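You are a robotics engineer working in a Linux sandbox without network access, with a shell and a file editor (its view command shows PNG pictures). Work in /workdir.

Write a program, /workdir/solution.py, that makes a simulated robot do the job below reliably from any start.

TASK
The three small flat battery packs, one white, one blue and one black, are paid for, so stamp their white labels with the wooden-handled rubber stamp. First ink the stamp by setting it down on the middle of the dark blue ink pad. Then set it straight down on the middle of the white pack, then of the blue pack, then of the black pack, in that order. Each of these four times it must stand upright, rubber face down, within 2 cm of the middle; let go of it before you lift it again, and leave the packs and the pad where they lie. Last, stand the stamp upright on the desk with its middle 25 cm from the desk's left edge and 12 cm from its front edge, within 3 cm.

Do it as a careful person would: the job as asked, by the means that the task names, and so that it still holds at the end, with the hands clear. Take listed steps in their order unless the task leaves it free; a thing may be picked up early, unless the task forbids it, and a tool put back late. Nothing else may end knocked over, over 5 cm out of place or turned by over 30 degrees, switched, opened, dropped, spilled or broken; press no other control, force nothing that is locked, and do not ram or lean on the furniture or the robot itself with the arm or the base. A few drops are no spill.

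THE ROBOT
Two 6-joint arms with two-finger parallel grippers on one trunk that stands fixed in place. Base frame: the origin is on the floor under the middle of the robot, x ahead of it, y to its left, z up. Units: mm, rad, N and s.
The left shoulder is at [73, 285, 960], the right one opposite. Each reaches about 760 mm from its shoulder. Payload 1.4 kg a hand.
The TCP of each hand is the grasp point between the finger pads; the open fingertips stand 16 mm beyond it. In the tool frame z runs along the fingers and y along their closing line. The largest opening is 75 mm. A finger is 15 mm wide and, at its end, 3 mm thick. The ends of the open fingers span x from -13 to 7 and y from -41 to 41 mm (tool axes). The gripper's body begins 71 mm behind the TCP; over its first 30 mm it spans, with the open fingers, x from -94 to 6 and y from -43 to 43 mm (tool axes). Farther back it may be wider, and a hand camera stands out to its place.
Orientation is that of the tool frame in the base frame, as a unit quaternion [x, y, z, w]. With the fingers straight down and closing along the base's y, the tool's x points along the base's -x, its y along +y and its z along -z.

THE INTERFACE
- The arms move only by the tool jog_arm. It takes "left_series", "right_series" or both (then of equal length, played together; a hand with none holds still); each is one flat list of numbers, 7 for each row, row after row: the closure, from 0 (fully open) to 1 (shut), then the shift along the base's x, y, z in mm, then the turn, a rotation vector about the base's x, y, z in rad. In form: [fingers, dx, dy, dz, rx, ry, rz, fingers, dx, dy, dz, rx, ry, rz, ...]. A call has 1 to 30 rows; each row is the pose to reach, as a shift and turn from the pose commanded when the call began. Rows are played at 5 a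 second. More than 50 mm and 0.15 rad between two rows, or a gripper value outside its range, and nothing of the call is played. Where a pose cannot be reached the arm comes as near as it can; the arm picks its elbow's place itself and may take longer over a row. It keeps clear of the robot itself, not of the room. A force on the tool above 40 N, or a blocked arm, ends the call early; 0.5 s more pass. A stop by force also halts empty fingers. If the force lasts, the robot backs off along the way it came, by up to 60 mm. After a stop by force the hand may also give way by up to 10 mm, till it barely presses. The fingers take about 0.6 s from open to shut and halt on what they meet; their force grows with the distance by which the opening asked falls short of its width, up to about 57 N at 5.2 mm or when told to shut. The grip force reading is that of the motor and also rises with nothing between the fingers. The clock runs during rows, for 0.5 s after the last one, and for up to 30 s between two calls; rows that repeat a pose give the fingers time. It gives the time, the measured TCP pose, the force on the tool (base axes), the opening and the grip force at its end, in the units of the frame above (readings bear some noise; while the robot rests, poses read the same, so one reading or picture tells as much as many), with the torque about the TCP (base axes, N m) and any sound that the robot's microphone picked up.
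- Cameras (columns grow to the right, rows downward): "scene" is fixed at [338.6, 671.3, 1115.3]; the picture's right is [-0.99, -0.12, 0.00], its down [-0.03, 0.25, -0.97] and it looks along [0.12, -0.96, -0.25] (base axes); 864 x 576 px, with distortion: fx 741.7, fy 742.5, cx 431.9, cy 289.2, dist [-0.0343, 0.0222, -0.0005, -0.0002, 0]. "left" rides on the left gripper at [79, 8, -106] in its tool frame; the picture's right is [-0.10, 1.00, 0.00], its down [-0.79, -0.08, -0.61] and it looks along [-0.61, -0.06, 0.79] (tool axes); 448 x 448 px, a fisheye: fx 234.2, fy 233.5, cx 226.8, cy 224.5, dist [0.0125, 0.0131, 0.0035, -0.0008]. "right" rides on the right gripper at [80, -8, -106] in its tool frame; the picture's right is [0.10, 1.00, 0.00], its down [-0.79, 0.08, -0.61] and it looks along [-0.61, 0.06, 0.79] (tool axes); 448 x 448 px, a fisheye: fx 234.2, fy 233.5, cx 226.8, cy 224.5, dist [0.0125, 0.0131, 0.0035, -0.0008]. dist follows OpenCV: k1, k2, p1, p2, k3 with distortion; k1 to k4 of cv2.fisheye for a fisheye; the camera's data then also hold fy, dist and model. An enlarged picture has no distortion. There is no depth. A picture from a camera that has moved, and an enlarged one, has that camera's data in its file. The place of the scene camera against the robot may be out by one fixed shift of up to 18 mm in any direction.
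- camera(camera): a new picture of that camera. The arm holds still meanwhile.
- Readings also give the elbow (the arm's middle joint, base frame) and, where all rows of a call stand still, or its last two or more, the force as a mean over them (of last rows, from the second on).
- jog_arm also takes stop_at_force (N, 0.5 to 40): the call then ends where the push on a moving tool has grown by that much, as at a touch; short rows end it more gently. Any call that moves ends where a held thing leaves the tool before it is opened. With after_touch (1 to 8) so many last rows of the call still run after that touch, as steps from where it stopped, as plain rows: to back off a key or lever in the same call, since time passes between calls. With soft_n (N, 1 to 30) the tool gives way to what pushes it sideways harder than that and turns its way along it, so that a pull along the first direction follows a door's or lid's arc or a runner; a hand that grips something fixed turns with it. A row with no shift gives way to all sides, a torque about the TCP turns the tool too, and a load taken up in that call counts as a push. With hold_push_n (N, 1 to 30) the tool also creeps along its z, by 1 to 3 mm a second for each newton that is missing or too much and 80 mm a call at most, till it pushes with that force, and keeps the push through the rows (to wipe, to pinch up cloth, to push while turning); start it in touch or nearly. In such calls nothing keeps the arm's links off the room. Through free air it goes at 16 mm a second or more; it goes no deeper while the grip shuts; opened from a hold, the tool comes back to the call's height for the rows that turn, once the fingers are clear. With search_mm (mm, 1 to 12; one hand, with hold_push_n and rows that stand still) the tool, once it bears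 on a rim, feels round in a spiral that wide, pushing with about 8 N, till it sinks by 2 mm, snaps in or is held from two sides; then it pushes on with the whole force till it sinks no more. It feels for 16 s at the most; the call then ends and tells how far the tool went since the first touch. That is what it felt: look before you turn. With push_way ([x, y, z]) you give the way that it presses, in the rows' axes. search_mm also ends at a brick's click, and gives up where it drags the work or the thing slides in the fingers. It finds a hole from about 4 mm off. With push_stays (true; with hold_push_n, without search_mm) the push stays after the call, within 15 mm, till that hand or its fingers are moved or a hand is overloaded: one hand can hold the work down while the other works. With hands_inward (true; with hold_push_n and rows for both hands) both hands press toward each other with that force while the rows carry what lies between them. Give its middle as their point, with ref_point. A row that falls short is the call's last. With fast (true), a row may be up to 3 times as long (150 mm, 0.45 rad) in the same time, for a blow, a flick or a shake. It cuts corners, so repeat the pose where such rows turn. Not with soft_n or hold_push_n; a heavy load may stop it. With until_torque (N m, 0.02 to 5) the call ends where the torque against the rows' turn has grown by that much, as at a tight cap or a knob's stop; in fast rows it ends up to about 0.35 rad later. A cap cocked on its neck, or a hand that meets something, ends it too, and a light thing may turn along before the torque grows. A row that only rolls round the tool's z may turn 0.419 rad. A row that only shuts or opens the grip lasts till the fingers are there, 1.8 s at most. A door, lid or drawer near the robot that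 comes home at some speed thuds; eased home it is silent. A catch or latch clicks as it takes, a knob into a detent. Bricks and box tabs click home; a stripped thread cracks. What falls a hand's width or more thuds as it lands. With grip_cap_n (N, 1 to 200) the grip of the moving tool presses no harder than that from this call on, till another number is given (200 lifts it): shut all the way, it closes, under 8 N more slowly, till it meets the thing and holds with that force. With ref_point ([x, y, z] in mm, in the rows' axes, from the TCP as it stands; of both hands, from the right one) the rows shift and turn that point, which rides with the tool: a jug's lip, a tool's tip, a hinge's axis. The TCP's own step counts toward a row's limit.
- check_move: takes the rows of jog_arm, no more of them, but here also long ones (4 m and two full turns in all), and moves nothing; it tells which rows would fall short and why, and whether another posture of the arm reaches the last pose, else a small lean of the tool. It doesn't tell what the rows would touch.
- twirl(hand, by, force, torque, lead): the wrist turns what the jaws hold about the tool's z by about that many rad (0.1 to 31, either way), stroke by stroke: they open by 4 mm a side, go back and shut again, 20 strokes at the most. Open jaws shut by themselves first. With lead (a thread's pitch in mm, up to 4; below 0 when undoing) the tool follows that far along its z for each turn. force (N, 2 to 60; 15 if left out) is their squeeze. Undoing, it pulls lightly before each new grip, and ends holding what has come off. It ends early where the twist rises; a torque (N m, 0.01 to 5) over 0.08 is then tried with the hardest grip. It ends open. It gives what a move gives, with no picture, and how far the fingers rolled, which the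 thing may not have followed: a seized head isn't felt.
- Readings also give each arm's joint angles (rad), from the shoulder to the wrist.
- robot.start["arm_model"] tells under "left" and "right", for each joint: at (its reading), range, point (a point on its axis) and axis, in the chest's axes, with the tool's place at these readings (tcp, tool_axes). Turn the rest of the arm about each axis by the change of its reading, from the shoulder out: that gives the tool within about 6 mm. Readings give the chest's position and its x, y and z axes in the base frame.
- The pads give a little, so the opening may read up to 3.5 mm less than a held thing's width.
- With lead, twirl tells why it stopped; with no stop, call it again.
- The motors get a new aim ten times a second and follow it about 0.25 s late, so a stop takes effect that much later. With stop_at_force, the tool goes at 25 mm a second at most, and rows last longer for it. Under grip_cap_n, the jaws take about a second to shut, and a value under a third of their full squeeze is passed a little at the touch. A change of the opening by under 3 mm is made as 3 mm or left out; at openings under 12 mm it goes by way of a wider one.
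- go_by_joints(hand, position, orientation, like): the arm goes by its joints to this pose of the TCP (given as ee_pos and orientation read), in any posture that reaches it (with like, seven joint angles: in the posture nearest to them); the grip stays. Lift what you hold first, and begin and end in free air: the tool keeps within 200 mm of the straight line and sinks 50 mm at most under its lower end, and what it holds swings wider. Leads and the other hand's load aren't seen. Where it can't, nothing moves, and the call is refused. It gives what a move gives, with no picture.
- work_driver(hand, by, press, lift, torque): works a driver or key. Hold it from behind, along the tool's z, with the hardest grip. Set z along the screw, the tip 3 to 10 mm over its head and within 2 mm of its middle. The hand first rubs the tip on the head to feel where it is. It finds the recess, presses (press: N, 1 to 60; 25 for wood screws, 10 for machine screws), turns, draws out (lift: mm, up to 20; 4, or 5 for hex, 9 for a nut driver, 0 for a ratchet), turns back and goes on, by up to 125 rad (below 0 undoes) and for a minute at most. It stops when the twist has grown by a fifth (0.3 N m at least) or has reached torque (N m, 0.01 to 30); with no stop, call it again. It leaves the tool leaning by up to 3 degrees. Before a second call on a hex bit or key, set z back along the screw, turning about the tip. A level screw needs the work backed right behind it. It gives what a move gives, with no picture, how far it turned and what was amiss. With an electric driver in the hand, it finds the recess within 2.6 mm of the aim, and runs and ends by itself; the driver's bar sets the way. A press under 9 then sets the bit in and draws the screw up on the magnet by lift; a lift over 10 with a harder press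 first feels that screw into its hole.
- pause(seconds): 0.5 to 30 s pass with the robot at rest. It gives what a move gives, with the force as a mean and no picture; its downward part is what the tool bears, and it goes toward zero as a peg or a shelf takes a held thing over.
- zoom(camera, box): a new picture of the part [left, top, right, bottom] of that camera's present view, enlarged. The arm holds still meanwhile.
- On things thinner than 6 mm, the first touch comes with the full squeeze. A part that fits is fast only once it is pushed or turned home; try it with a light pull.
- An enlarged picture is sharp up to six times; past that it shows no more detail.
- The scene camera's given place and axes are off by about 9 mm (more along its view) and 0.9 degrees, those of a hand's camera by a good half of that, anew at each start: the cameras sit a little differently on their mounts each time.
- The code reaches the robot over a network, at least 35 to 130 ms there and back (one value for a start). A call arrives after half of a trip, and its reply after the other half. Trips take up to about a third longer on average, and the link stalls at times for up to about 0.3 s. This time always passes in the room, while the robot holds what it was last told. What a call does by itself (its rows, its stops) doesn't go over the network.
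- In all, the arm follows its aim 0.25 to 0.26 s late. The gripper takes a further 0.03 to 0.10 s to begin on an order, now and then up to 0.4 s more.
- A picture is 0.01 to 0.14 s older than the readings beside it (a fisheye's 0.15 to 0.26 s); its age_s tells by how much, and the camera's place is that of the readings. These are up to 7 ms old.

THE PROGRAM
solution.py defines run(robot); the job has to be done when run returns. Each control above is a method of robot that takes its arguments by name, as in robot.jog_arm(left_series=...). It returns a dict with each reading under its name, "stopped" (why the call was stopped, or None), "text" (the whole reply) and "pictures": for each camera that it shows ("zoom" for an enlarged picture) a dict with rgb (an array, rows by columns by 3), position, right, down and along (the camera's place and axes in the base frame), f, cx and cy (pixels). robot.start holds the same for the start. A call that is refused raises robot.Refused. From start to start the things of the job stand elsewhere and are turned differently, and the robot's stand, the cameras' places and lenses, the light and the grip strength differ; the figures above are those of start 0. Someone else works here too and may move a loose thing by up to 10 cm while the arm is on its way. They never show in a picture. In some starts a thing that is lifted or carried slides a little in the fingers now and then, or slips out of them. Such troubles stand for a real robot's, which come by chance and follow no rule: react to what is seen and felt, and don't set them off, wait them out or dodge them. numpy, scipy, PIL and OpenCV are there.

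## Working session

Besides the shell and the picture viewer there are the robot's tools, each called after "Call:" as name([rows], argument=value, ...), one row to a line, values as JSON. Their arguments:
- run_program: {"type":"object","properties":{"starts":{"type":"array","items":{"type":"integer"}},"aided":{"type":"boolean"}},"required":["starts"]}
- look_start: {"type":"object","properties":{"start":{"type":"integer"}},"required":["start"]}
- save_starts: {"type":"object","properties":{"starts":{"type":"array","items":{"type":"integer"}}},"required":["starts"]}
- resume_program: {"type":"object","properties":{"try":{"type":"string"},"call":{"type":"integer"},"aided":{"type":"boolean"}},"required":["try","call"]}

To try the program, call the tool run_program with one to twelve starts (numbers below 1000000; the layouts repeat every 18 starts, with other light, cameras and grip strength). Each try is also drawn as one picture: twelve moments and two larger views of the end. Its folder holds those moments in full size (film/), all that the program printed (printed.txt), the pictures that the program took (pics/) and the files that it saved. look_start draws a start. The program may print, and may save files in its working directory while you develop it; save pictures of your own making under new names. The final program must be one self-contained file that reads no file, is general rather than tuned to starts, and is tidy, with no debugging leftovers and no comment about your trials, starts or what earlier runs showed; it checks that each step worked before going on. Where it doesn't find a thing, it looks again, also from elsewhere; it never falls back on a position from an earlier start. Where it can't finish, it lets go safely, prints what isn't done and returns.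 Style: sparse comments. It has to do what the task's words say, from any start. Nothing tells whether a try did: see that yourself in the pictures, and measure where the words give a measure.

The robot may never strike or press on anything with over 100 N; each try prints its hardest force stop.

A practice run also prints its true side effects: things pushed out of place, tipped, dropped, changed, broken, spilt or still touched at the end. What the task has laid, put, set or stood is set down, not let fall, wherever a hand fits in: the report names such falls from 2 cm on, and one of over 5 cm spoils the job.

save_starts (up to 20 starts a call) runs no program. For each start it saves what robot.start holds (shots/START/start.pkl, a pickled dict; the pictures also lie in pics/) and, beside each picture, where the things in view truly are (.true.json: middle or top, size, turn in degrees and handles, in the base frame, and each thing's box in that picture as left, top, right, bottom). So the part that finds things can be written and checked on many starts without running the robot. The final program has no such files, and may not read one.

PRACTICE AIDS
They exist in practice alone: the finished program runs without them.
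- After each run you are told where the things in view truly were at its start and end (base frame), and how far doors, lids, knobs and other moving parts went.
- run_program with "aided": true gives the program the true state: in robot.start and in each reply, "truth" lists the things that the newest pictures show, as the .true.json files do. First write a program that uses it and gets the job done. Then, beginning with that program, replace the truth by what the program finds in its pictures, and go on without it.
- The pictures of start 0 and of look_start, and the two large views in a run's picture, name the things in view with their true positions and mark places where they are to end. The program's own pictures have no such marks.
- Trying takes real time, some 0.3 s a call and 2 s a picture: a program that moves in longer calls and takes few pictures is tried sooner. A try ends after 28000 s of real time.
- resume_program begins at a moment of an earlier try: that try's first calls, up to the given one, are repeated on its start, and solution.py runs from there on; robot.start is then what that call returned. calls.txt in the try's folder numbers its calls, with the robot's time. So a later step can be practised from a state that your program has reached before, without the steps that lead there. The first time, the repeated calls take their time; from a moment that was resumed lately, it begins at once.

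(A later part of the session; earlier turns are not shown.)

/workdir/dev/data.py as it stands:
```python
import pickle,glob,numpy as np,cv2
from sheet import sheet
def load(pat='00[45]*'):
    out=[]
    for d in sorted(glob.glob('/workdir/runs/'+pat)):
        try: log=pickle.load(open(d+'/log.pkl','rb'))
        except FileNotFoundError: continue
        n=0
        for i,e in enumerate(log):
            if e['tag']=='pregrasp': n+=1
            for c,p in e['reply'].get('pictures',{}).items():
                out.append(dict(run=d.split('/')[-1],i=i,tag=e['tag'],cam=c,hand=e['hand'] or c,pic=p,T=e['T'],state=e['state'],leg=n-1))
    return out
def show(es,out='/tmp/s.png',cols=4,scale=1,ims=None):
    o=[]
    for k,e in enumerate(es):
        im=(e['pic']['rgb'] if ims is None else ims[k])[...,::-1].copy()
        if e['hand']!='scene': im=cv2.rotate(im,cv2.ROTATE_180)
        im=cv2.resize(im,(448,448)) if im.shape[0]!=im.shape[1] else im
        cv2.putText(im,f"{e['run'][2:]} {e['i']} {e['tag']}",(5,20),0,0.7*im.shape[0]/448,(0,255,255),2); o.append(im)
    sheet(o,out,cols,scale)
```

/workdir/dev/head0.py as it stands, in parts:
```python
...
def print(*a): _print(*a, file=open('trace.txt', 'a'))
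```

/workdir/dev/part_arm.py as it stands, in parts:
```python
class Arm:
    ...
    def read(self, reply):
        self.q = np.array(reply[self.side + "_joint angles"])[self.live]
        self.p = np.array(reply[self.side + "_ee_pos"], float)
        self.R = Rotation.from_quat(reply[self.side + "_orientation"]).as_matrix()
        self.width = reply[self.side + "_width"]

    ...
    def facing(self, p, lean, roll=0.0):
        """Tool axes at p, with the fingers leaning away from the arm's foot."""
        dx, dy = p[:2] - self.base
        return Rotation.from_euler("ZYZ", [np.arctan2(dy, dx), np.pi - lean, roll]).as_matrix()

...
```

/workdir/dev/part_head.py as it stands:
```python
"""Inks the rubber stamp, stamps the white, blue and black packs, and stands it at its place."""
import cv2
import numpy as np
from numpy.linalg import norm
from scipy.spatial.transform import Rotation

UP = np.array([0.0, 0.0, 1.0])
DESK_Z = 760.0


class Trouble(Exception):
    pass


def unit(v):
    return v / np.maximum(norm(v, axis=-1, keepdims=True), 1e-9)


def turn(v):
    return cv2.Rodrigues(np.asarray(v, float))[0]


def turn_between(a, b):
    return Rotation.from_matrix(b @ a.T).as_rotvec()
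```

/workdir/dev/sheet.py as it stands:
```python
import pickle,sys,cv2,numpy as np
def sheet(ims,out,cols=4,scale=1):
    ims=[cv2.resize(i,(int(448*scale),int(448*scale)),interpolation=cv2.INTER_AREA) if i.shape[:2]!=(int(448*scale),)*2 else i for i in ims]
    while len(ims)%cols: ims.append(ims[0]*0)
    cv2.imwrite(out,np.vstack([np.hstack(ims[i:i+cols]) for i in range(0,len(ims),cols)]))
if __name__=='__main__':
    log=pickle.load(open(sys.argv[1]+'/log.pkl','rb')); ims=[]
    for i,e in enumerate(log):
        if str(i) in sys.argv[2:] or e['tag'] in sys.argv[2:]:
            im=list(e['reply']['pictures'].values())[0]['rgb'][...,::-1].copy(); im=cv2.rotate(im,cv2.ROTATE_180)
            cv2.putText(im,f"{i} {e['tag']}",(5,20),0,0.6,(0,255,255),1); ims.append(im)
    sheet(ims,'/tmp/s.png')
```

View /tmp/s.png

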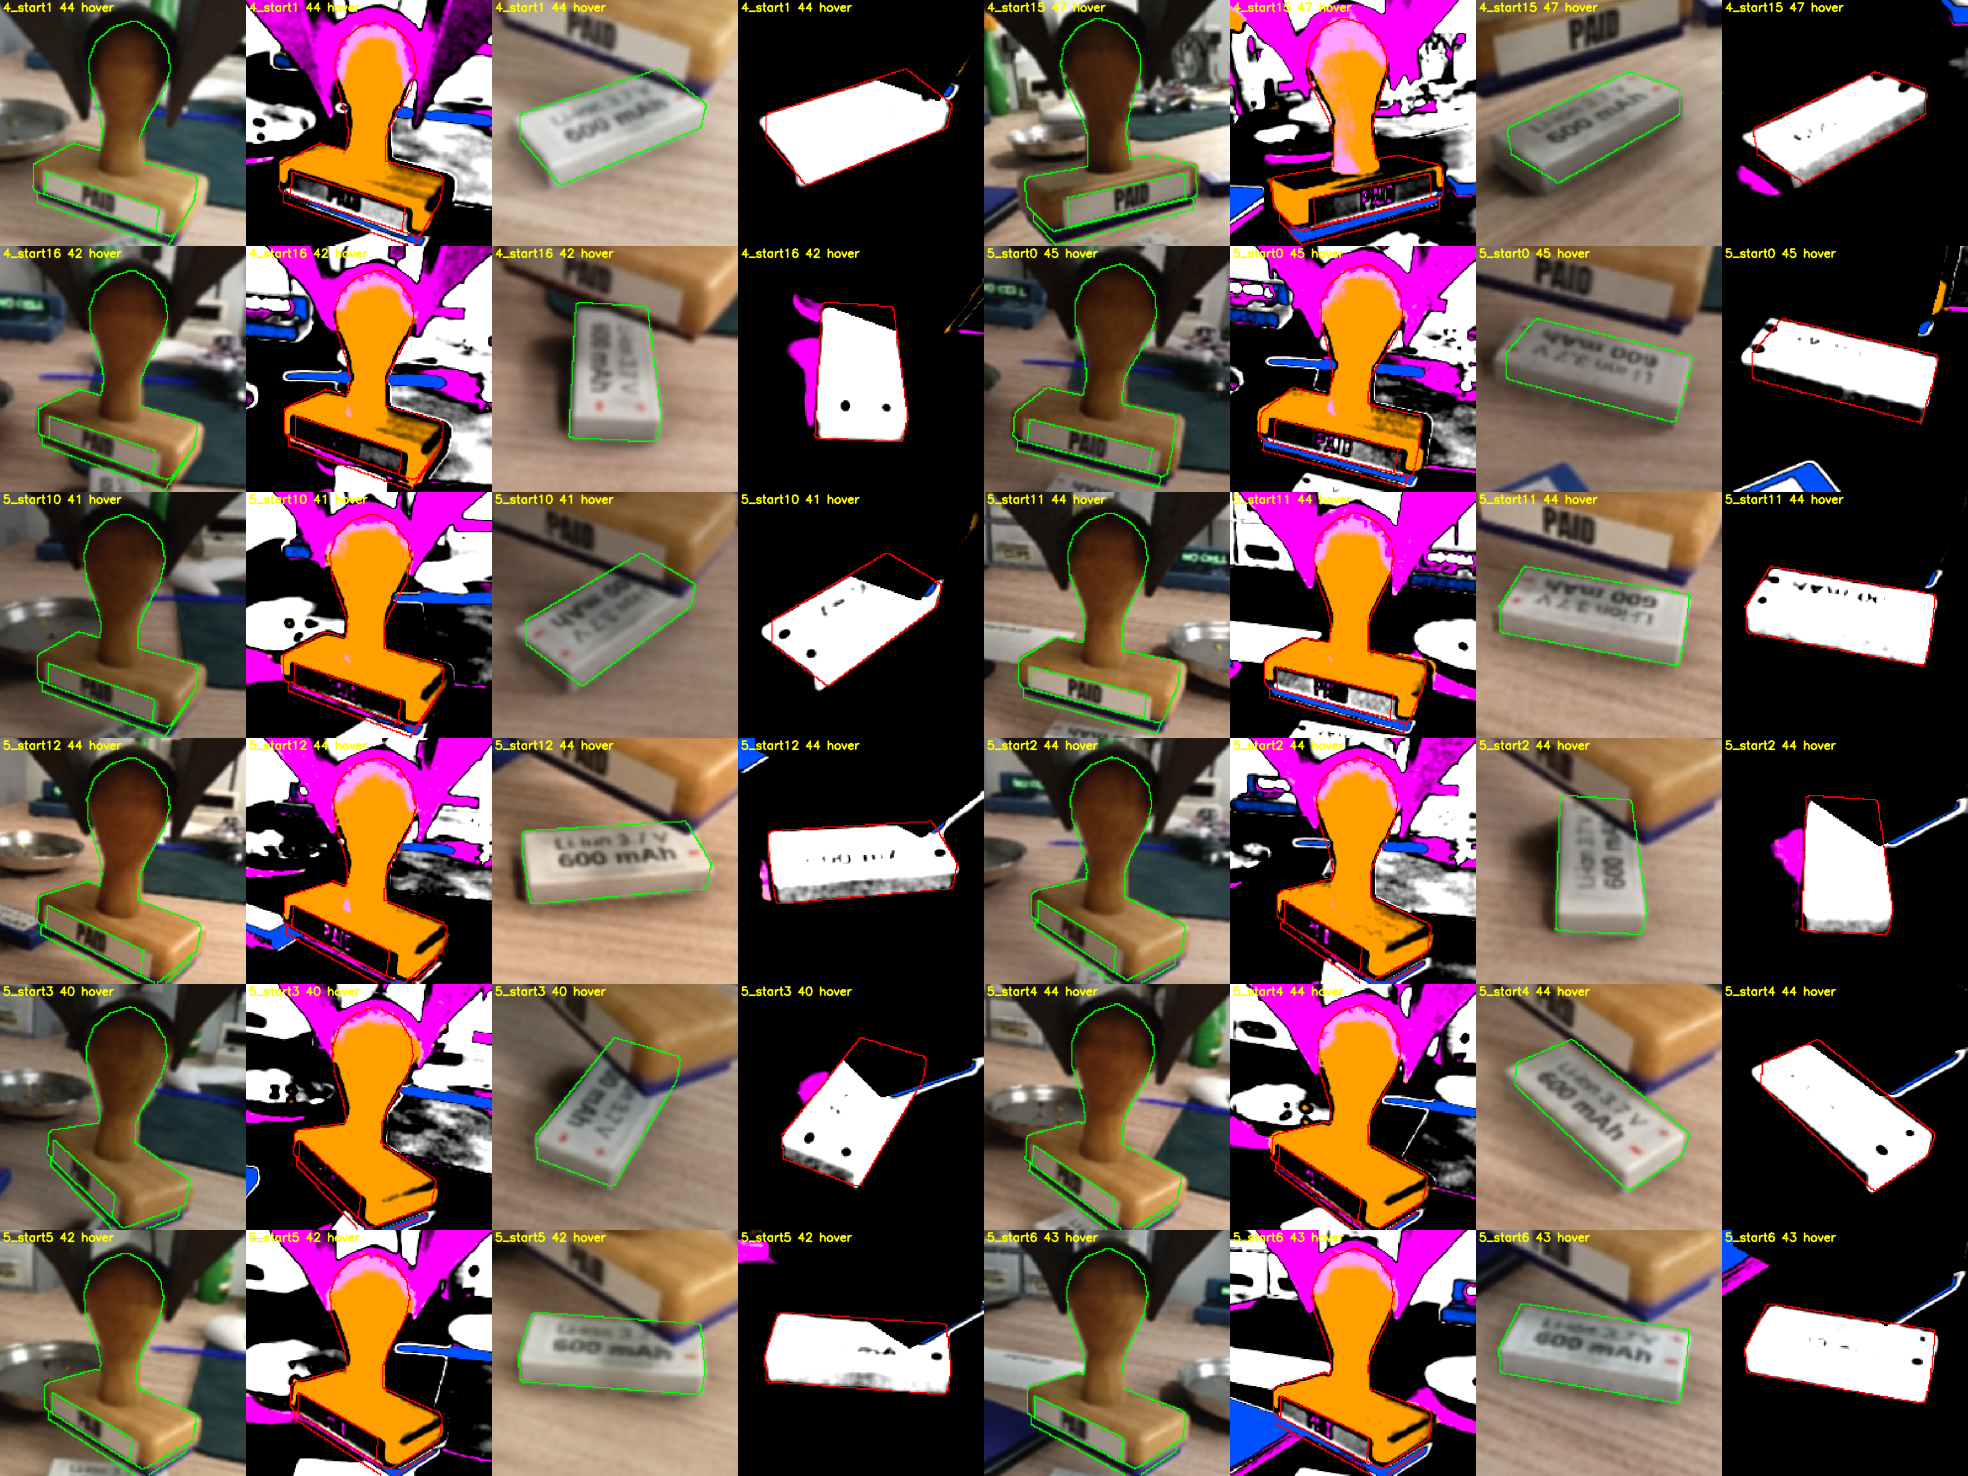

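```bash
cd /workdir/dev && cat > vis.py <<'E'
from part_head import *
WOOD, WHITE, BLUE, BLACK, PAPER, OTHER = 1, 2, 3, 4, 5, 6
FACE = 8


def slab(length, width, low, high, bevel=0.0):
    corners = np.array([[1, 1, 1], [1, -1, 1], [-1, -1, 1], [-1, 1, 1]], float)
    half = np.array([length, width, high - low]) / 2
    box = np.vstack([corners, -corners])
    cuts = [half - bevel * (1 - axis) for axis in np.eye(3)] if bevel else [half]
    return np.vstack([box * cut for cut in cuts]) + UP * (low + high) / 2


def lathe(*profile):
    around = np.linspace(0, 2 * np.pi, 20, endpoint=False)
    return np.array([[r * np.cos(t), r * np.sin(t), z] for z, r in profile for t in around])


class Shape:
    def __init__(self, *parts):
        self.colours = [part[0] for part in parts]
        self.facing = np.array([part[2] if len(part) > 2 else [0, 0, 0] for part in parts], float)
        self.points = np.vstack([part[1] for part in parts])
        self.ends = np.cumsum([0] + [len(part[1]) for part in parts])
        self.height = self.points[:, 2].max()
        self.radius = norm(self.points - UP * self.height / 2, axis=1).max()


def pack(colour, L=54, W=24, H=10, bev=0.7, ll=37, lw=19, lx=0):
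    label = [(WHITE, slab(ll, lw, H, H) + [lx, 0, 0])] if colour != WHITE else []
    return Shape((colour, slab(L, W, 0, H, bev)), *label)


def stamp(L=62, W=32, rl=58, rw=28, lo=4, hi=18, bev=1.5, ll=48, l0=6, l1=15.5, r0=8.5, zn=33, rn=7.3, z1=40, r1=9, r2=14.5, r3=15.5, r4=13.5, r5=8, top=78):
    return Shape((OTHER, slab(rl, rw, 0, lo)), (WOOD, slab(L, W, lo, hi, bev)),
                 (PAPER, slab(ll, 0, l0, l1) + [0, W / 2, 0], [0, 1, 0]),
                 (PAPER, slab(ll, 0, l0, l1) - [0, W / 2, 0], [0, -1, 0]),
                 (WOOD, lathe((hi, r0), (zn, rn))), (WOOD, lathe((zn, rn), (z1, r1))),
                 (WOOD, lathe((z1, r1), (54, r2), (62, r3), (69, r4), (75, r5), (top, 1))))


def pad(L=85, W=60, H=11, bev=1.5, ll=79, lw=54, h0=9.5):
    return Shape((BLACK, slab(L, W, 0, h0, bev)), (BLUE, slab(ll, lw, h0, H)))


SHAPES = {"stamp": stamp(), "ink pad": pad(), "white pack": pack(WHITE), "blue pack": pack(BLUE), "black pack": pack(BLACK)}


class View:
    def __init__(self, picture, shift=0.0):
        self.at = np.array(picture["position"]) + shift
        self.axes = np.column_stack([picture[key] for key in ("right", "down", "along")])
        self.focal = np.array([picture["f"], picture.get("fy", picture["f"])])
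        self.centre = np.array([picture["cx"], picture["cy"]]) - 0.5
        self.bend = picture.get("dist")
        self.rgb = cv2.GaussianBlur(np.float32(picture["rgb"]), (0, 0), 0.6)
        if self.bend is not None:
            v, u = np.indices(self.rgb.shape[:2])
            self.rgb[np.hypot(u - self.centre[0], v - self.centre[1]) > 240] = np.nan

    def project(self, points):
        x = (points - self.at) @ self.axes
        r = np.maximum(norm(x[..., :2], axis=-1, keepdims=True), 1e-9)
        angle = np.minimum(np.arctan2(r, x[..., 2:]), 1.5)
        if self.bend is None:
            spread = np.tan(angle)
        else:
            spread = angle * np.polyval([*self.bend[::-1], 1], angle ** 2)
        return self.centre + self.focal * x[..., :2] * spread / r

    def sample(self, points):
        rgb = cv2.remap(self.rgb, np.float32(self.project(points)), None, cv2.INTER_CUBIC,
                        borderValue=(np.nan,) * 3)
        return np.maximum(rgb, 0)


def tones_of(rgb):
    r, g, b = np.moveaxis(np.log(rgb + 6), -1, 0)
    return np.stack([r - g, g - b, np.log(rgb.mean(-1) + 6)], -1)


def desk_tone(tones):
    a, b, l = tones[np.isfinite(tones[..., 0])].T
    likely = (a > 0.04) & (b > 0.04) & (b < 0.36) & (l > 3.8)
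    return np.median([a[likely], b[likely], l[likely]], axis=1) if likely.sum() > 20 else np.array([0.15, 0.17, 4.9])


def evidence(rgb):
    tones = tones_of(rgb)
    desk = desk_tone(tones)
    a, b, l = np.moveaxis(tones - desk, -1, 0)
    wood = np.minimum((b - 0.16) / 0.1, (a + 0.03) / 0.05)
    blue = (-0.25 - tones[..., 1]) / 0.15
    white = np.minimum.reduce([(-a - b - 0.08) / 0.06, (l + 0.9) / 0.25, -blue])
    black = np.minimum.reduce([(-l - 1.3) / 0.3, -blue, -wood])
    maps = np.clip(np.nan_to_num([0 * a, wood, white, blue, black, np.minimum(-wood, 0.3), 0 * a, 0 * a]), -1, 1)
    return np.float32(maps)


class Patch:
    def __init__(self, view, centre, half, scale):
        self.at, self.scale, self.size = view.at, scale, int(2 * half * scale)
        along = unit(centre - view.at)
        right = unit(np.cross(view.axes[:, 1], along))
        self.axes = np.column_stack([right, np.cross(along, right), along])
        self.focal = scale * norm(centre - view.at)
        v, u = (np.indices((self.size,) * 2) - self.size / 2) / self.focal
        self.rgb = view.sample(self.at + np.dstack([u, v, np.ones_like(u)]) @ self.axes.T)
        self.maps = evidence(self.rgb)
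        self.edges = []
        level = cv2.GaussianBlur(np.nan_to_num(self.rgb.mean(2), nan=100), (0, 0), 4 * scale) + 20
        for axis in (0, 1):
            step = np.diff(self.rgb, axis=axis, append=np.nan)
            grey = step.mean(2, keepdims=True)
            edge = np.sqrt(norm(grey + 3 * (step - grey), axis=2) * scale / level)
            self.edges.append(np.float32(np.nan_to_num(edge - 0.2)))

    def draw(self, shape, p, R):
        x = (shape.points @ R.T + (p - self.at)) @ self.axes
        uv = np.int32(16 * (self.size / 2 + self.focal * x[:, :2] / np.maximum(x[:, 2:], 10)))
        shown = shape.facing @ R.T @ (self.at - p) >= 16 * shape.facing.any(1)
        image = np.zeros((self.size,) * 2, np.uint8)
        for k in np.flatnonzero(shown):
            cv2.fillConvexPoly(image, cv2.convexHull(uv[shape.ends[k]:shape.ends[k + 1]]), shape.colours[k], shift=4)
        return image

    def score(self, shape, p, R, sharp=0.0):
        image = self.draw(shape, p, R).ravel()
        inside = np.flatnonzero(image)
        total = self.maps.reshape(8, -1)[image[inside] % 8, inside].sum() / self.scale ** 2
        if sharp:
            for edge, step in zip(self.edges, (self.size, 1)):
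                total += sharp * edge.ravel()[:-step][image[step:] != image[:-step]].sum() / self.scale
        return total

    def hide(self, shape, p, R):
        hidden = cv2.dilate(self.draw(shape, p, R), np.ones((3, 3)), iterations=int(self.scale + 0.5)) > 0
        for layer in (*self.maps, *self.edges):
            layer[hidden] = 0


def climb(score, spread, rounds=16, count=36):
    random = np.random.default_rng(0)
    mean, cov = np.zeros(len(spread)), np.diag(np.square(spread, dtype=float))
    for _ in range(rounds):
        steps = random.multivariate_normal(0 * mean, cov, count // 2)
        steps = np.vstack([steps, -steps])
        best = steps[np.argsort([-score(mean + step) for step in steps])[:count // 4]]
        mean, cov = mean + best.mean(0), 0.4 * cov + 0.6 * best.T @ best / len(best)
    return mean


def refine(patch, shape, p, R, sz=8.0, st=0.06, w=4.0, spread=(3, 3, 3, .03, .03, .1), rounds=18, sharp=0.0):
    mid = p + R[:, 2] * shape.height / 2

    def pose(x):
        axes = turn(x[3:]) @ R
        return mid + patch.axes @ x[:3] - axes[:, 2] * shape.height / 2, axes

    def score(x):
        at, axes = pose(x)
        return patch.score(shape, at, axes, sharp) - w * (((at[2] - p[2]) / sz) ** 2 + (1 - axes[2, 2] ** 2) / st ** 2)
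    return pose(climb(score, spread, rounds))
E
cat > ev.py <<'E'
from data import *
from vis import *
NAMES={'stamp':'rubber stamp','ink pad':'open ink pad','white pack':'white cell pack','blue pack':'blue cell pack','black pack':'black cell pack'}
TARGETS=['ink pad','white pack','blue pack','black pack']
def truth(e,n):
    t=e['T'][NAMES[n]]; c=np.array(t['centre']); 
    z=c[2]-39 if n=='stamp' else 760.
    return np.r_[c[:2],z], turn([0,0,np.radians(t['yaw'])])
PAL=np.array([[0,0,0],[255,160,0],[255,255,255],[0,80,255],[255,0,255],[0,0,0],[0,0,0],[0,0,0]],np.uint8)
def overlay(patch,items,size=448):
    im=np.uint8(np.clip(np.nan_to_num(patch.rgb),0,255)); ev=np.uint8(np.clip(np.tensordot(np.maximum(patch.maps,0),PAL[:len(patch.maps)].astype(float),(0,0)),0,255))
    im=cv2.resize(im,(size,size),interpolation=cv2.INTER_CUBIC); ev=cv2.resize(ev,(size,size),interpolation=cv2.INTER_NEAREST)
    for sh,p,R in items:
        d=cv2.resize(patch.draw(sh,p,R),(size,size),interpolation=cv2.INTER_NEAREST_EXACT); edge=(cv2.dilate(d,np.ones((2,2)))!=cv2.erode(d,np.ones((2,2))))
        im[edge]=(0,255,0); ev[edge]=(255,0,0)
    return im,ev
E
cat > t9.py <<'E'
from ev import *
import vis,sys,pickle
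D=load('0[01][450]*')
es=[e for e in D if e['tag'] in('pregrasp_zoom','after_zoom','grasp_zoom')][::5]
items=[]
for e in es:
    v=View(e['pic']); ps,Rs=truth(e,'stamp')
    P=Patch(v,ps+UP*39,65,1); p,R=refine(P,SHAPES['stamp'],ps,Rs,spread=(8,8,8,.02,.02,.1),rounds=8)
    P=Patch(v,p+UP*39,52,3); p,R=refine(P,SHAPES['stamp'],p,R,sz=50,sharp=5,spread=(1,1,4,.02,.02,.04))
    items.append([P,p,R,ps,e])
par=dict(rl=58, rw=28, lo=4, hi=18, bev=1.5, ll=48, l0=6, l1=15.5, r0=8.5, zn=33, rn=7.3, z1=40, r1=9, r2=14.5, r3=15.5, r4=13.5, r5=8, top=78)
def tot(par):
    s=stamp(**par); return np.mean([P.score(s,p,R,15) for P,p,R,_,_ in items])
for it in range(4):
    for k in par:
        c=[(tot({**par,k:par[k]+d}),d) for d in (np.array([-1.5,-.75,-.3,0,.3,.75,1.5])*(1 if it<2 else .5))]
        par[k]=round(par[k]+max(c)[1],2)
    s=stamp(**par)
    for I in items: I[1],I[2]=refine(I[0],s,I[1],I[2],sz=50,sharp=15,spread=(.5,.5,2,.01,.01,.02),rounds=10)
    dep=[(p-ps)@P.axes for P,p,R,ps,e in items]
    print(it,round(tot(par)),{k:float(v) for k,v in par.items()},np.round(np.mean(dep,0),1),np.round(np.std(dep,0),1),flush=True)
show([I[4] for I in items[:12]],ims=[overlay(I[0],[(s,I[1],I[2])])[0] for I in items[:12]])
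E
time python3 t9.py
```

```text
0 8491 {'rl': 58.0, 'rw': 27.25, 'lo': 4.0, 'hi': 16.5, 'bev': 1.5, 'll': 49.5, 'l0': 6.0, 'l1': 15.2, 'r0': 8.5, 'zn': 34.5, 'rn': 7.0, 'z1': 40.75, 'r1': 9.0, 'r2': 14.5, 'r3': 17.0, 'r4': 15.0, 'r5': 8.3, 'top': 78.3} [2.6 0.7 5.7] [5.4 9.  5. ]
1 9023 {'rl': 58.0, 'rw': 27.25, 'lo': 4.0, 'hi': 16.2, 'bev': 1.5, 'll': 49.8, 'l0': 6.0, 'l1': 14.9, 'r0': 8.8, 'zn': 36.0, 'rn': 7.0, 'z1': 41.05, 'r1': 9.0, 'r2': 14.5, 'r3': 16.25, 'r4': 15.0, 'r5': 8.6, 'top': 78.6} [2.6 0.8 5.3] [5.4 9.1 4.9]
2 9214 {'rl': 58.0, 'rw': 26.5, 'lo': 4.0, 'hi': 16.05, 'bev': 1.5, 'll': 49.95, 'l0': 6.0, 'l1': 14.9, 'r0': 8.8, 'zn': 35.62, 'rn': 7.0, 'z1': 41.2, 'r1': 9.0, 'r2': 14.35, 'r3': 16.25, 'r4': 15.0, 'r5': 8.75, 'top': 78.75} [2.6 0.8 5.4] [5.4 9.2 4.9]
3 9270 {'rl': 58.15, 'rw': 26.35, 'lo': 4.0, 'hi': 16.05, 'bev': 1.5, 'll': 49.95, 'l0': 6.0, 'l1': 14.9, 'r0': 8.95, 'zn': 35.47, 'rn': 7.0, 'z1': 41.2, 'r1': 9.0, 'r2': 14.35, 'r3': 16.25, 'r4': 15.15, 'r5': 8.75, 'top': 78.75} [2.6 0.8 5.5] [5.4 9.2 4.9]
real	1m13.845s
user	1m13.543s
sys	0m0.599s
```

View /tmp/s.png

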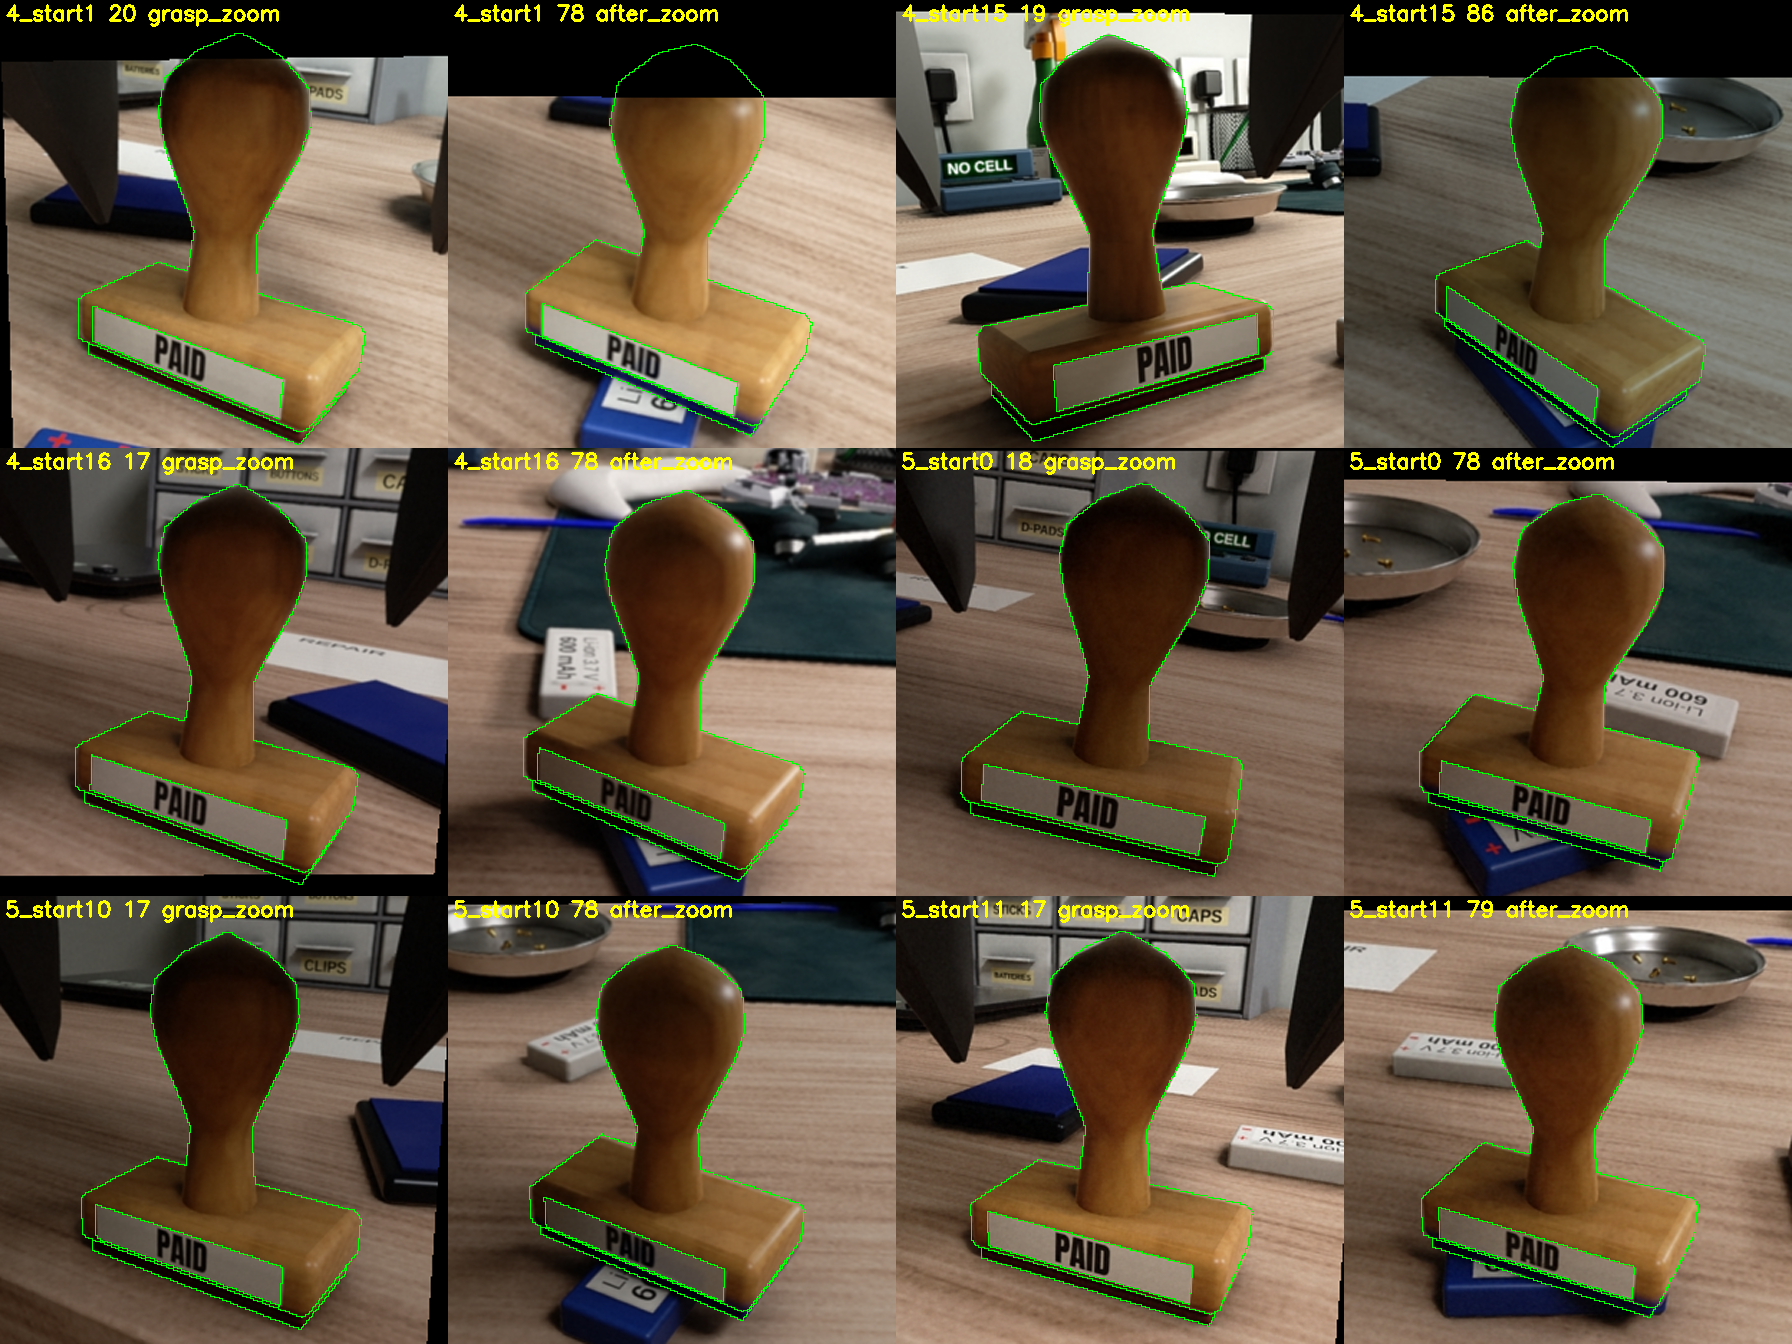

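```bash
cd /workdir/dev && sed -i 's/^def stamp(.*/def stamp(L=62, W=32, rl=58, rw=26.5, lo=4, hi=16, bev=1.5, ll=50, l0=6, l1=15, r0=9, zn=35.5, rn=7, z1=41, r1=9, r2=14.3, r3=16, r4=15, r5=8.5, top=78):/' vis.py && cat > t10.py <<'E'
from ev import *
import vis,sys,pickle
D=load('0[01][450]*')
for leg,make,par in ((0,pad,dict(bev=1.5, ll=79, lw=54, h0=9.5)),(1,lambda **k:pack(WHITE,**k),dict(bev=.7)),(2,lambda **k:pack(BLUE,**k),dict(bev=.7,ll=37,lw=19,lx=0)),(3,lambda **k:pack(BLACK,**k),dict(bev=.7,ll=37,lw=19,lx=0))):
    es=[e for e in D if e['tag'] in('hover_zoom',) and e['leg']==leg]
    items=[]; n=TARGETS[leg]
    for e in es:
        v=View(e['pic']); ps,Rs=truth(e,'stamp'); pt,Rt=truth(e,n)
        f=View([x for x in D if x['run']==e['run'] and x['i']==e['i']-1][0]['pic'])
        P=Patch(f,ps+UP*39,65,1); p,R=refine(P,SHAPES['stamp'],ps,Rs,spread=(8,8,8,.02,.02,.1),rounds=8)
        P=Patch(f,p+UP*39,52,2.5); p,R=refine(P,SHAPES['stamp'],p,R,sz=50,sharp=10,spread=(1,1,4,.02,.02,.04))
        Q=Patch(v,pt+UP*5,75,1); Q.hide(SHAPES['stamp'],p,R); q,S=refine(Q,SHAPES[n],pt+p-ps,Rt,spread=(5,5,3,.02,.02,.1),rounds=8)
        Q=Patch(v,q+UP*5,SHAPES[n].radius+10,3); Q.hide(SHAPES['stamp'],p,R); q,S=refine(Q,SHAPES[n],q,S,sz=50,sharp=10,spread=(1,1,4,.02,.02,.04))
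        items.append([Q,q,S,pt,e,p,ps])
    def tot(par):
        s=make(**par); return np.mean([I[0].score(s,I[1],I[2],15) for I in items])
    for it in range(4):
        for k in par:
            c=[(tot({**par,k:par[k]+d}),d) for d in (np.array([-1.5,-.75,-.3,0,.3,.75,1.5])*(1 if it<2 else .5))]
            par[k]=round(par[k]+max(c)[1],2)
        s=make(**par)
        for I in items: I[1],I[2]=refine(I[0],s,I[1],I[2],sz=50,sharp=15,spread=(.5,.5,2,.01,.01,.02),rounds=10)
        dep=[(I[1]-I[5]-I[3]+I[6])@I[0].axes for I in items]
        print(n,it,round(tot(par)),{k:float(v) for k,v in par.items()},np.round(np.mean(dep,0),1),np.round(np.std(dep,0),1),flush=True)
    if leg==0: ims=[];ee=[]
    ims+=[overlay(I[0],[(s,I[1],I[2])])[0] for I in items[:5]]; ee+=es[:5]
show(ee,ims=ims,cols=5,scale=.85)
E
time python3 t10.py
```

```text
ink pad 0 7431 {'bev': 1.5, 'll': 79.0, 'lw': 53.7, 'h0': 9.5} [ 0.4 -0.5  1.5] [1.4 1.  6. ]
ink pad 1 7702 {'bev': 1.2, 'll': 79.0, 'lw': 53.4, 'h0': 9.5} [ 0.3 -0.4  2. ] [1.3 1.  5.8]
ink pad 2 7949 {'bev': 1.05, 'll': 79.0, 'lw': 53.02, 'h0': 9.5} [ 0.3 -0.4  2.7] [1.3 1.1 5.6]
ink pad 3 8200 {'bev': 0.9, 'll': 78.62, 'lw': 52.87, 'h0': 9.5} [ 0.3 -0.5  2.9] [1.3 1.1 5.1]
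white pack 0 2547 {'bev': 0.7} [-0.2 -0.6  0. ] [2.4 1.3 2.6]
white pack 1 2553 {'bev': 0.7} [-0.2 -0.6  0.1] [2.4 1.3 2.7]
white pack 2 2564 {'bev': 0.7} [-0.2 -0.7  0.1] [2.4 1.3 2.8]
white pack 3 2562 {'bev': 0.7} [-0.2 -0.7  0.1] [2.4 1.3 2.8]
blue pack 0 5214 {'bev': 0.7, 'll': 38.5, 'lw': 19.0, 'lx': 0.75} [ 0.4 -1.1 -2.3] [1.2 1.  3.6]
blue pack 1 5230 {'bev': 0.7, 'll': 38.5, 'lw': 19.0, 'lx': 0.75} [ 0.4 -1.1 -2.3] [1.2 1.  3.6]
blue pack 2 5258 {'bev': 0.7, 'll': 38.65, 'lw': 19.0, 'lx': 0.6} [ 0.4 -1.  -2.3] [1.2 1.  3.5]
blue pack 3 5278 {'bev': 0.7, 'll': 38.8, 'lw': 19.0, 'lx': 0.6} [ 0.5 -1.  -2.6] [1.2 1.  3.7]
black pack 0 4887 {'bev': 0.7, 'll': 37.0, 'lw': 19.0, 'lx': 0.0} [ 1.1 -1.5 -4.8] [1.3 1.1 7.1]
black pack 1 4934 {'bev': 0.7, 'll': 37.0, 'lw': 19.0, 'lx': 0.0} [ 1.1 -1.5 -5.1] [1.4 1.1 7.1]
black pack 2 4941 {'bev': 0.7, 'll': 37.15, 'lw': 19.0, 'lx': 0.0} [ 1.  -1.5 -5.2] [1.3 1.1 7.1]
black pack 3 4969 {'bev': 0.7, 'll': 37.3, 'lw': 19.0, 'lx': 0.0} [ 1.  -1.5 -5.3] [1.3 1.1 7. ]
real	1m34.770s
user	1m34.926s
sys	0m0.464s
```

View /tmp/s.png

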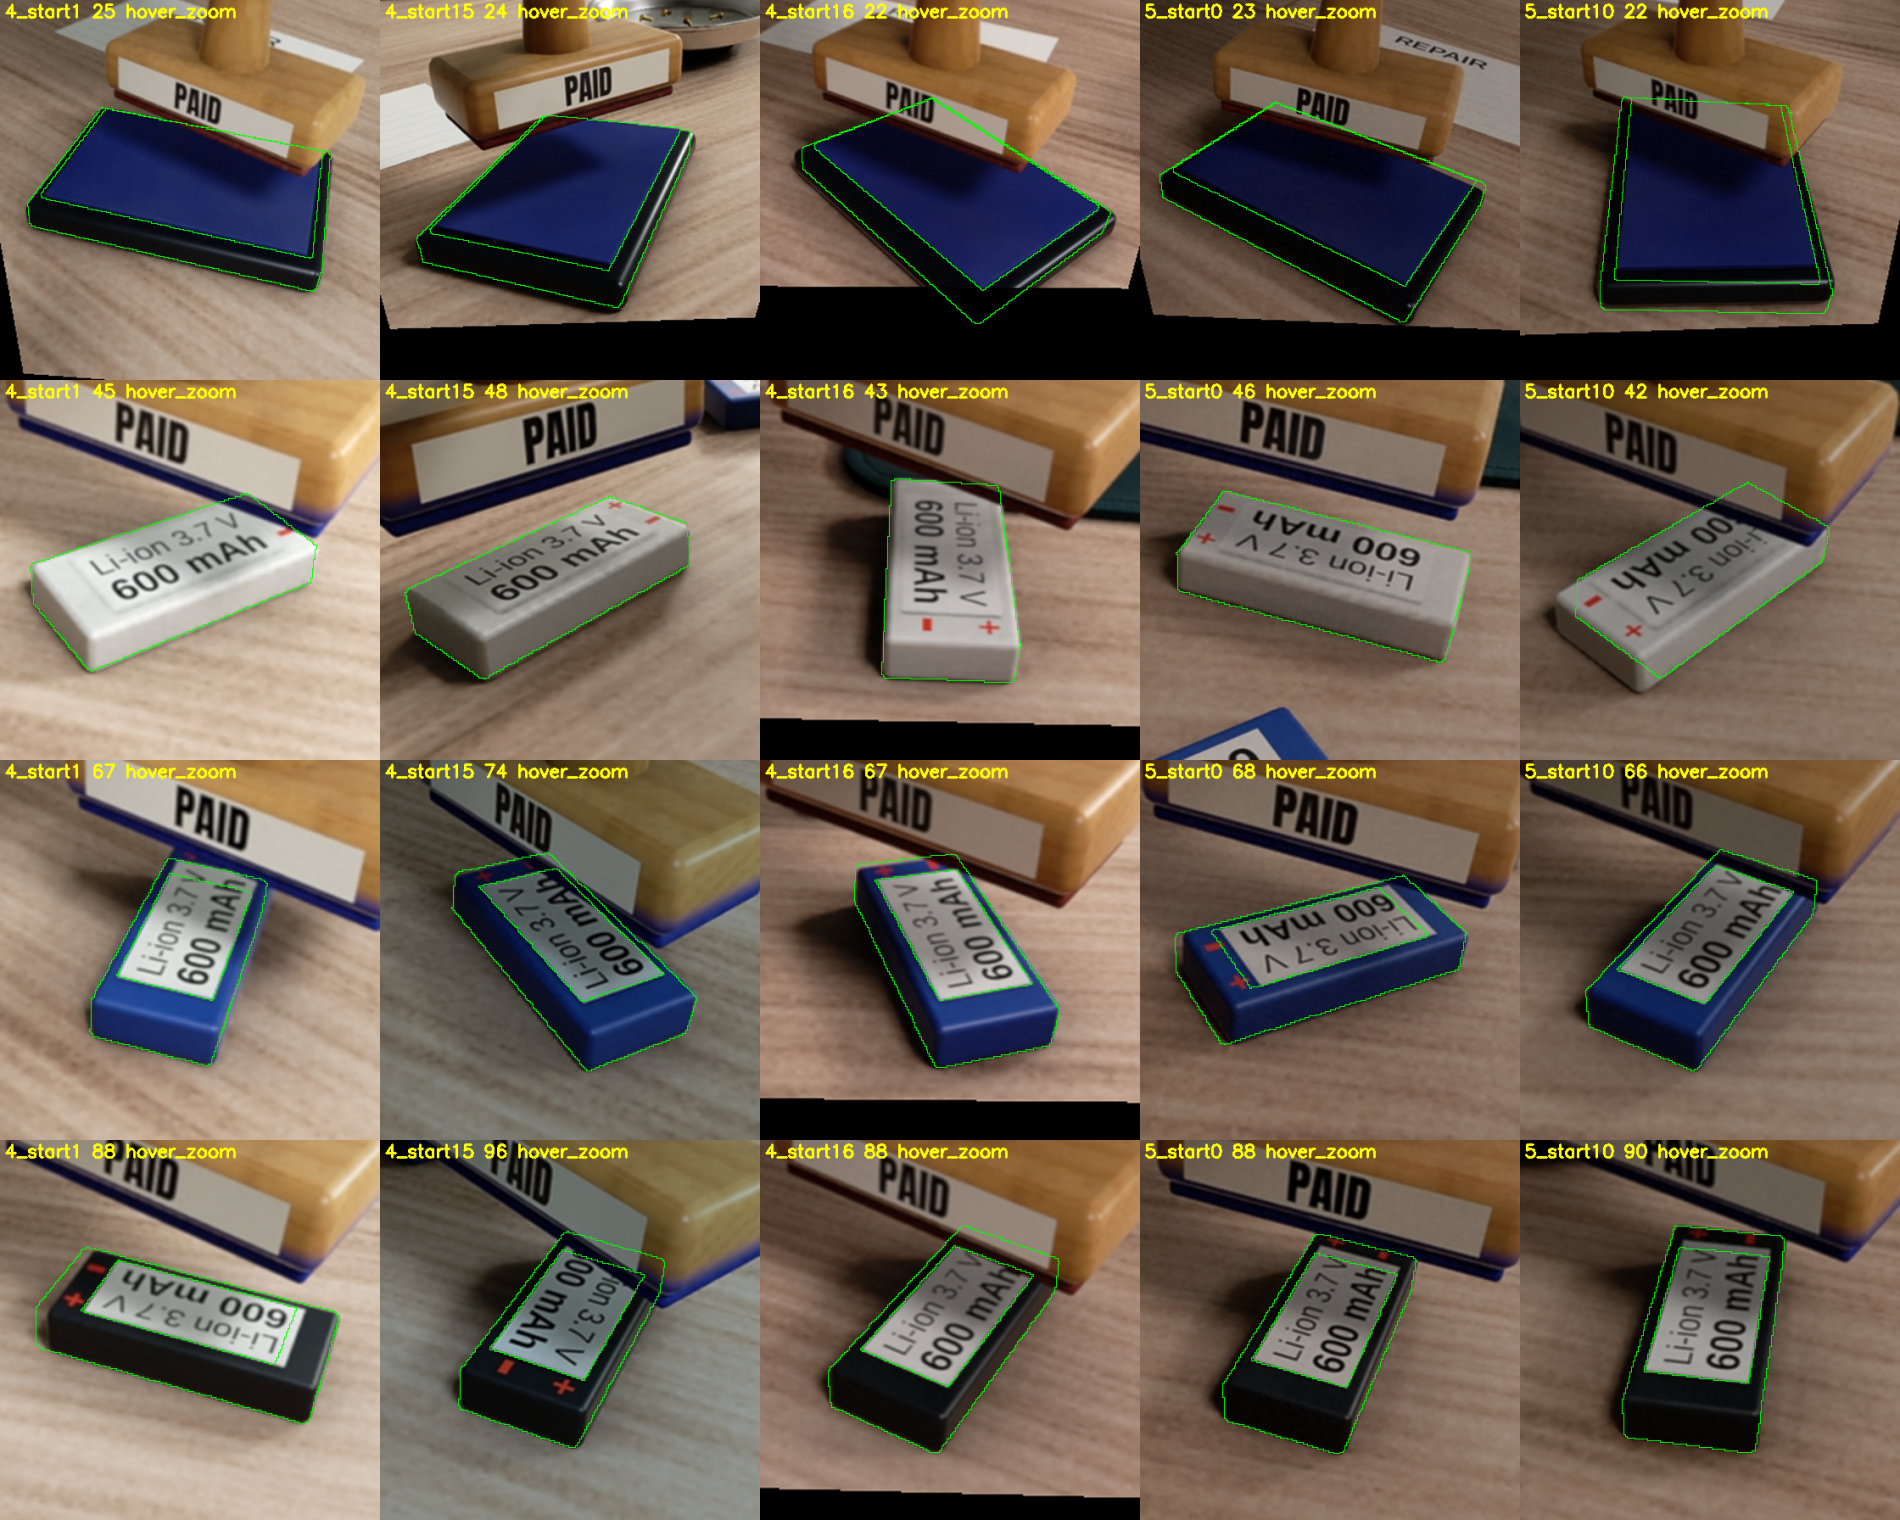

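```bash
cd /workdir/dev && python3 - <<'E'
s=open('vis.py').read()
s=s.replace("""        self.rgb = view.sample(self.at + np.dstack([u, v, np.ones_like(u)]) @ self.axes.T)
""","""        rgb = view.sample(self.at + np.dstack([u, v, np.ones_like(u)]) @ self.axes.T)
        pen = cv2.getStructuringElement(cv2.MORPH_ELLIPSE, (2 * round(0.8 * scale) + 1,) * 2)
        self.rgb = cv2.morphologyEx(np.nan_to_num(rgb), cv2.MORPH_CLOSE, pen) + 0 * rgb
""")
s=s.replace("ll=37, lw=19, lx=0","ll=40, lw=19, lx=0").replace("bev=1.5, ll=79, lw=54, h0=9.5","bev=1.2, ll=77, lw=52, h0=9")
open('vis.py','w').write(s)
s=open('t10.py').read()
s=s.replace("dict(bev=1.5, ll=79, lw=54, h0=9.5)","dict(bev=1.2, ll=77, lw=52, h0=9)").replace("ll=37","ll=40")
s=s.replace("""        Q=Patch(v,q+UP*5,SHAPES[n].radius+10,3)""","""        Q=Patch(v,q+UP*5,SHAPES[n].radius+10,1.5); Q.hide(SHAPES['stamp'],p,R); q,S=refine(Q,SHAPES[n],q,S,sz=50,sharp=5,spread=(2,2,5,.02,.02,.05),rounds=12)
        Q=Patch(v,q+UP*5,SHAPES[n].radius+10,3)""")
s=s.replace("    if leg==0: ims","    print(np.round(np.array(dep)[:,2],1))\n    if leg==0: ims")
open('t10.py','w').write(s)
E
time python3 t10.py
```

```text
ink pad 0 8775 {'bev': 0.9, 'll': 77.0, 'lw': 51.7, 'h0': 9.0} [ 0.3 -0.4  1.4] [1.3 1.1 4.3]
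ink pad 1 9045 {'bev': 0.9, 'll': 76.7, 'lw': 51.7, 'h0': 9.0} [ 0.3 -0.5  0.9] [1.3 1.1 4.1]
ink pad 2 9294 {'bev': 0.9, 'll': 76.32, 'lw': 51.55, 'h0': 9.0} [ 0.3 -0.5  0.7] [1.3 1.1 4.1]
ink pad 3 9297 {'bev': 0.9, 'll': 76.32, 'lw': 51.55, 'h0': 9.0} [ 0.4 -0.5  0.6] [1.3 1.1 4. ]
[  3.2  -0.9   1.8   1.3   2.6   4.7   1.5   1.9  -4.2   2.2   3.6   0.6
   2.3   0.4  -8.1   2.7   1.8   0.7   4.2  -1.5   4.    2.5 -13. ]
white pack 0 2359 {'bev': 0.7} [-0.5 -0.7  1. ] [2.2 1.2 4.9]
white pack 1 2356 {'bev': 0.7} [-0.5 -0.7  1. ] [2.2 1.2 4.9]
white pack 2 2359 {'bev': 0.7} [-0.5 -0.7  0.8] [2.2 1.2 5.1]
white pack 3 2365 {'bev': 0.7} [-0.5 -0.7  0.8] [2.2 1.2 5.1]
[ 0.1  3.7 -2.5 -0.5  5.9 -0.5 -5.  -3.1 -0.7  4.2 -1.7 -1.8 -0.3  0.6
 15.2 -0.  -0.  -0.5 -2.1 -9.4 -0.5 11.9  5.7]
blue pack 0 5003 {'bev': 0.7, 'll': 40.0, 'lw': 18.7, 'lx': 0.0} [ 0.3 -1.3 -5.5] [1.3 1.2 4.1]
blue pack 1 5008 {'bev': 0.7, 'll': 40.0, 'lw': 18.7, 'lx': 0.0} [ 0.3 -1.3 -5.5] [1.4 1.2 4.2]
blue pack 2 5039 {'bev': 0.7, 'll': 40.0, 'lw': 18.7, 'lx': 0.0} [ 0.3 -1.3 -5.5] [1.3 1.2 4.3]
blue pack 3 5077 {'bev': 0.7, 'll': 40.0, 'lw': 18.55, 'lx': 0.0} [ 0.3 -1.3 -5.6] [1.3 1.1 4.2]
[ -5.7  -3.5  -2.1  -6.   -4.7  -2.2  -0.9 -13.9  -3.6  -3.   -1.7  -3.5
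  -2.3  -3.4 -11.3  -5.5  -4.4  -5.4  -1.1 -15.4 -11.3  -5.5 -12.6]
black pack 0 4430 {'bev': 0.7, 'll': 40.0, 'lw': 19.0, 'lx': 0.0} [ 0.5 -1.4 -4.7] [1.3 0.9 5.1]
black pack 1 4427 {'bev': 0.7, 'll': 40.0, 'lw': 19.0, 'lx': 0.0} [ 0.5 -1.4 -4.7] [1.3 0.9 5.1]
black pack 2 4485 {'bev': 0.55, 'll': 40.0, 'lw': 18.85, 'lx': 0.0} [ 0.5 -1.4 -4.7] [1.3 0.9 4.9]
black pack 3 4556 {'bev': 0.4, 'll': 40.0, 'lw': 18.85, 'lx': 0.0} [ 0.5 -1.4 -4.1] [1.4 1.  5. ]
[-11.8 -10.3   1.3   2.5  -7.9   2.1  -2.3   1.4  -0.7  -7.9  -2.2  -1.8
  -3.7  -6.9 -14.9   0.6  -0.5  -2.7  -2.8  -2.5  -4.   -4.8 -14.8]
real	1m35.891s
user	1m35.985s
sys	0m0.536s
```

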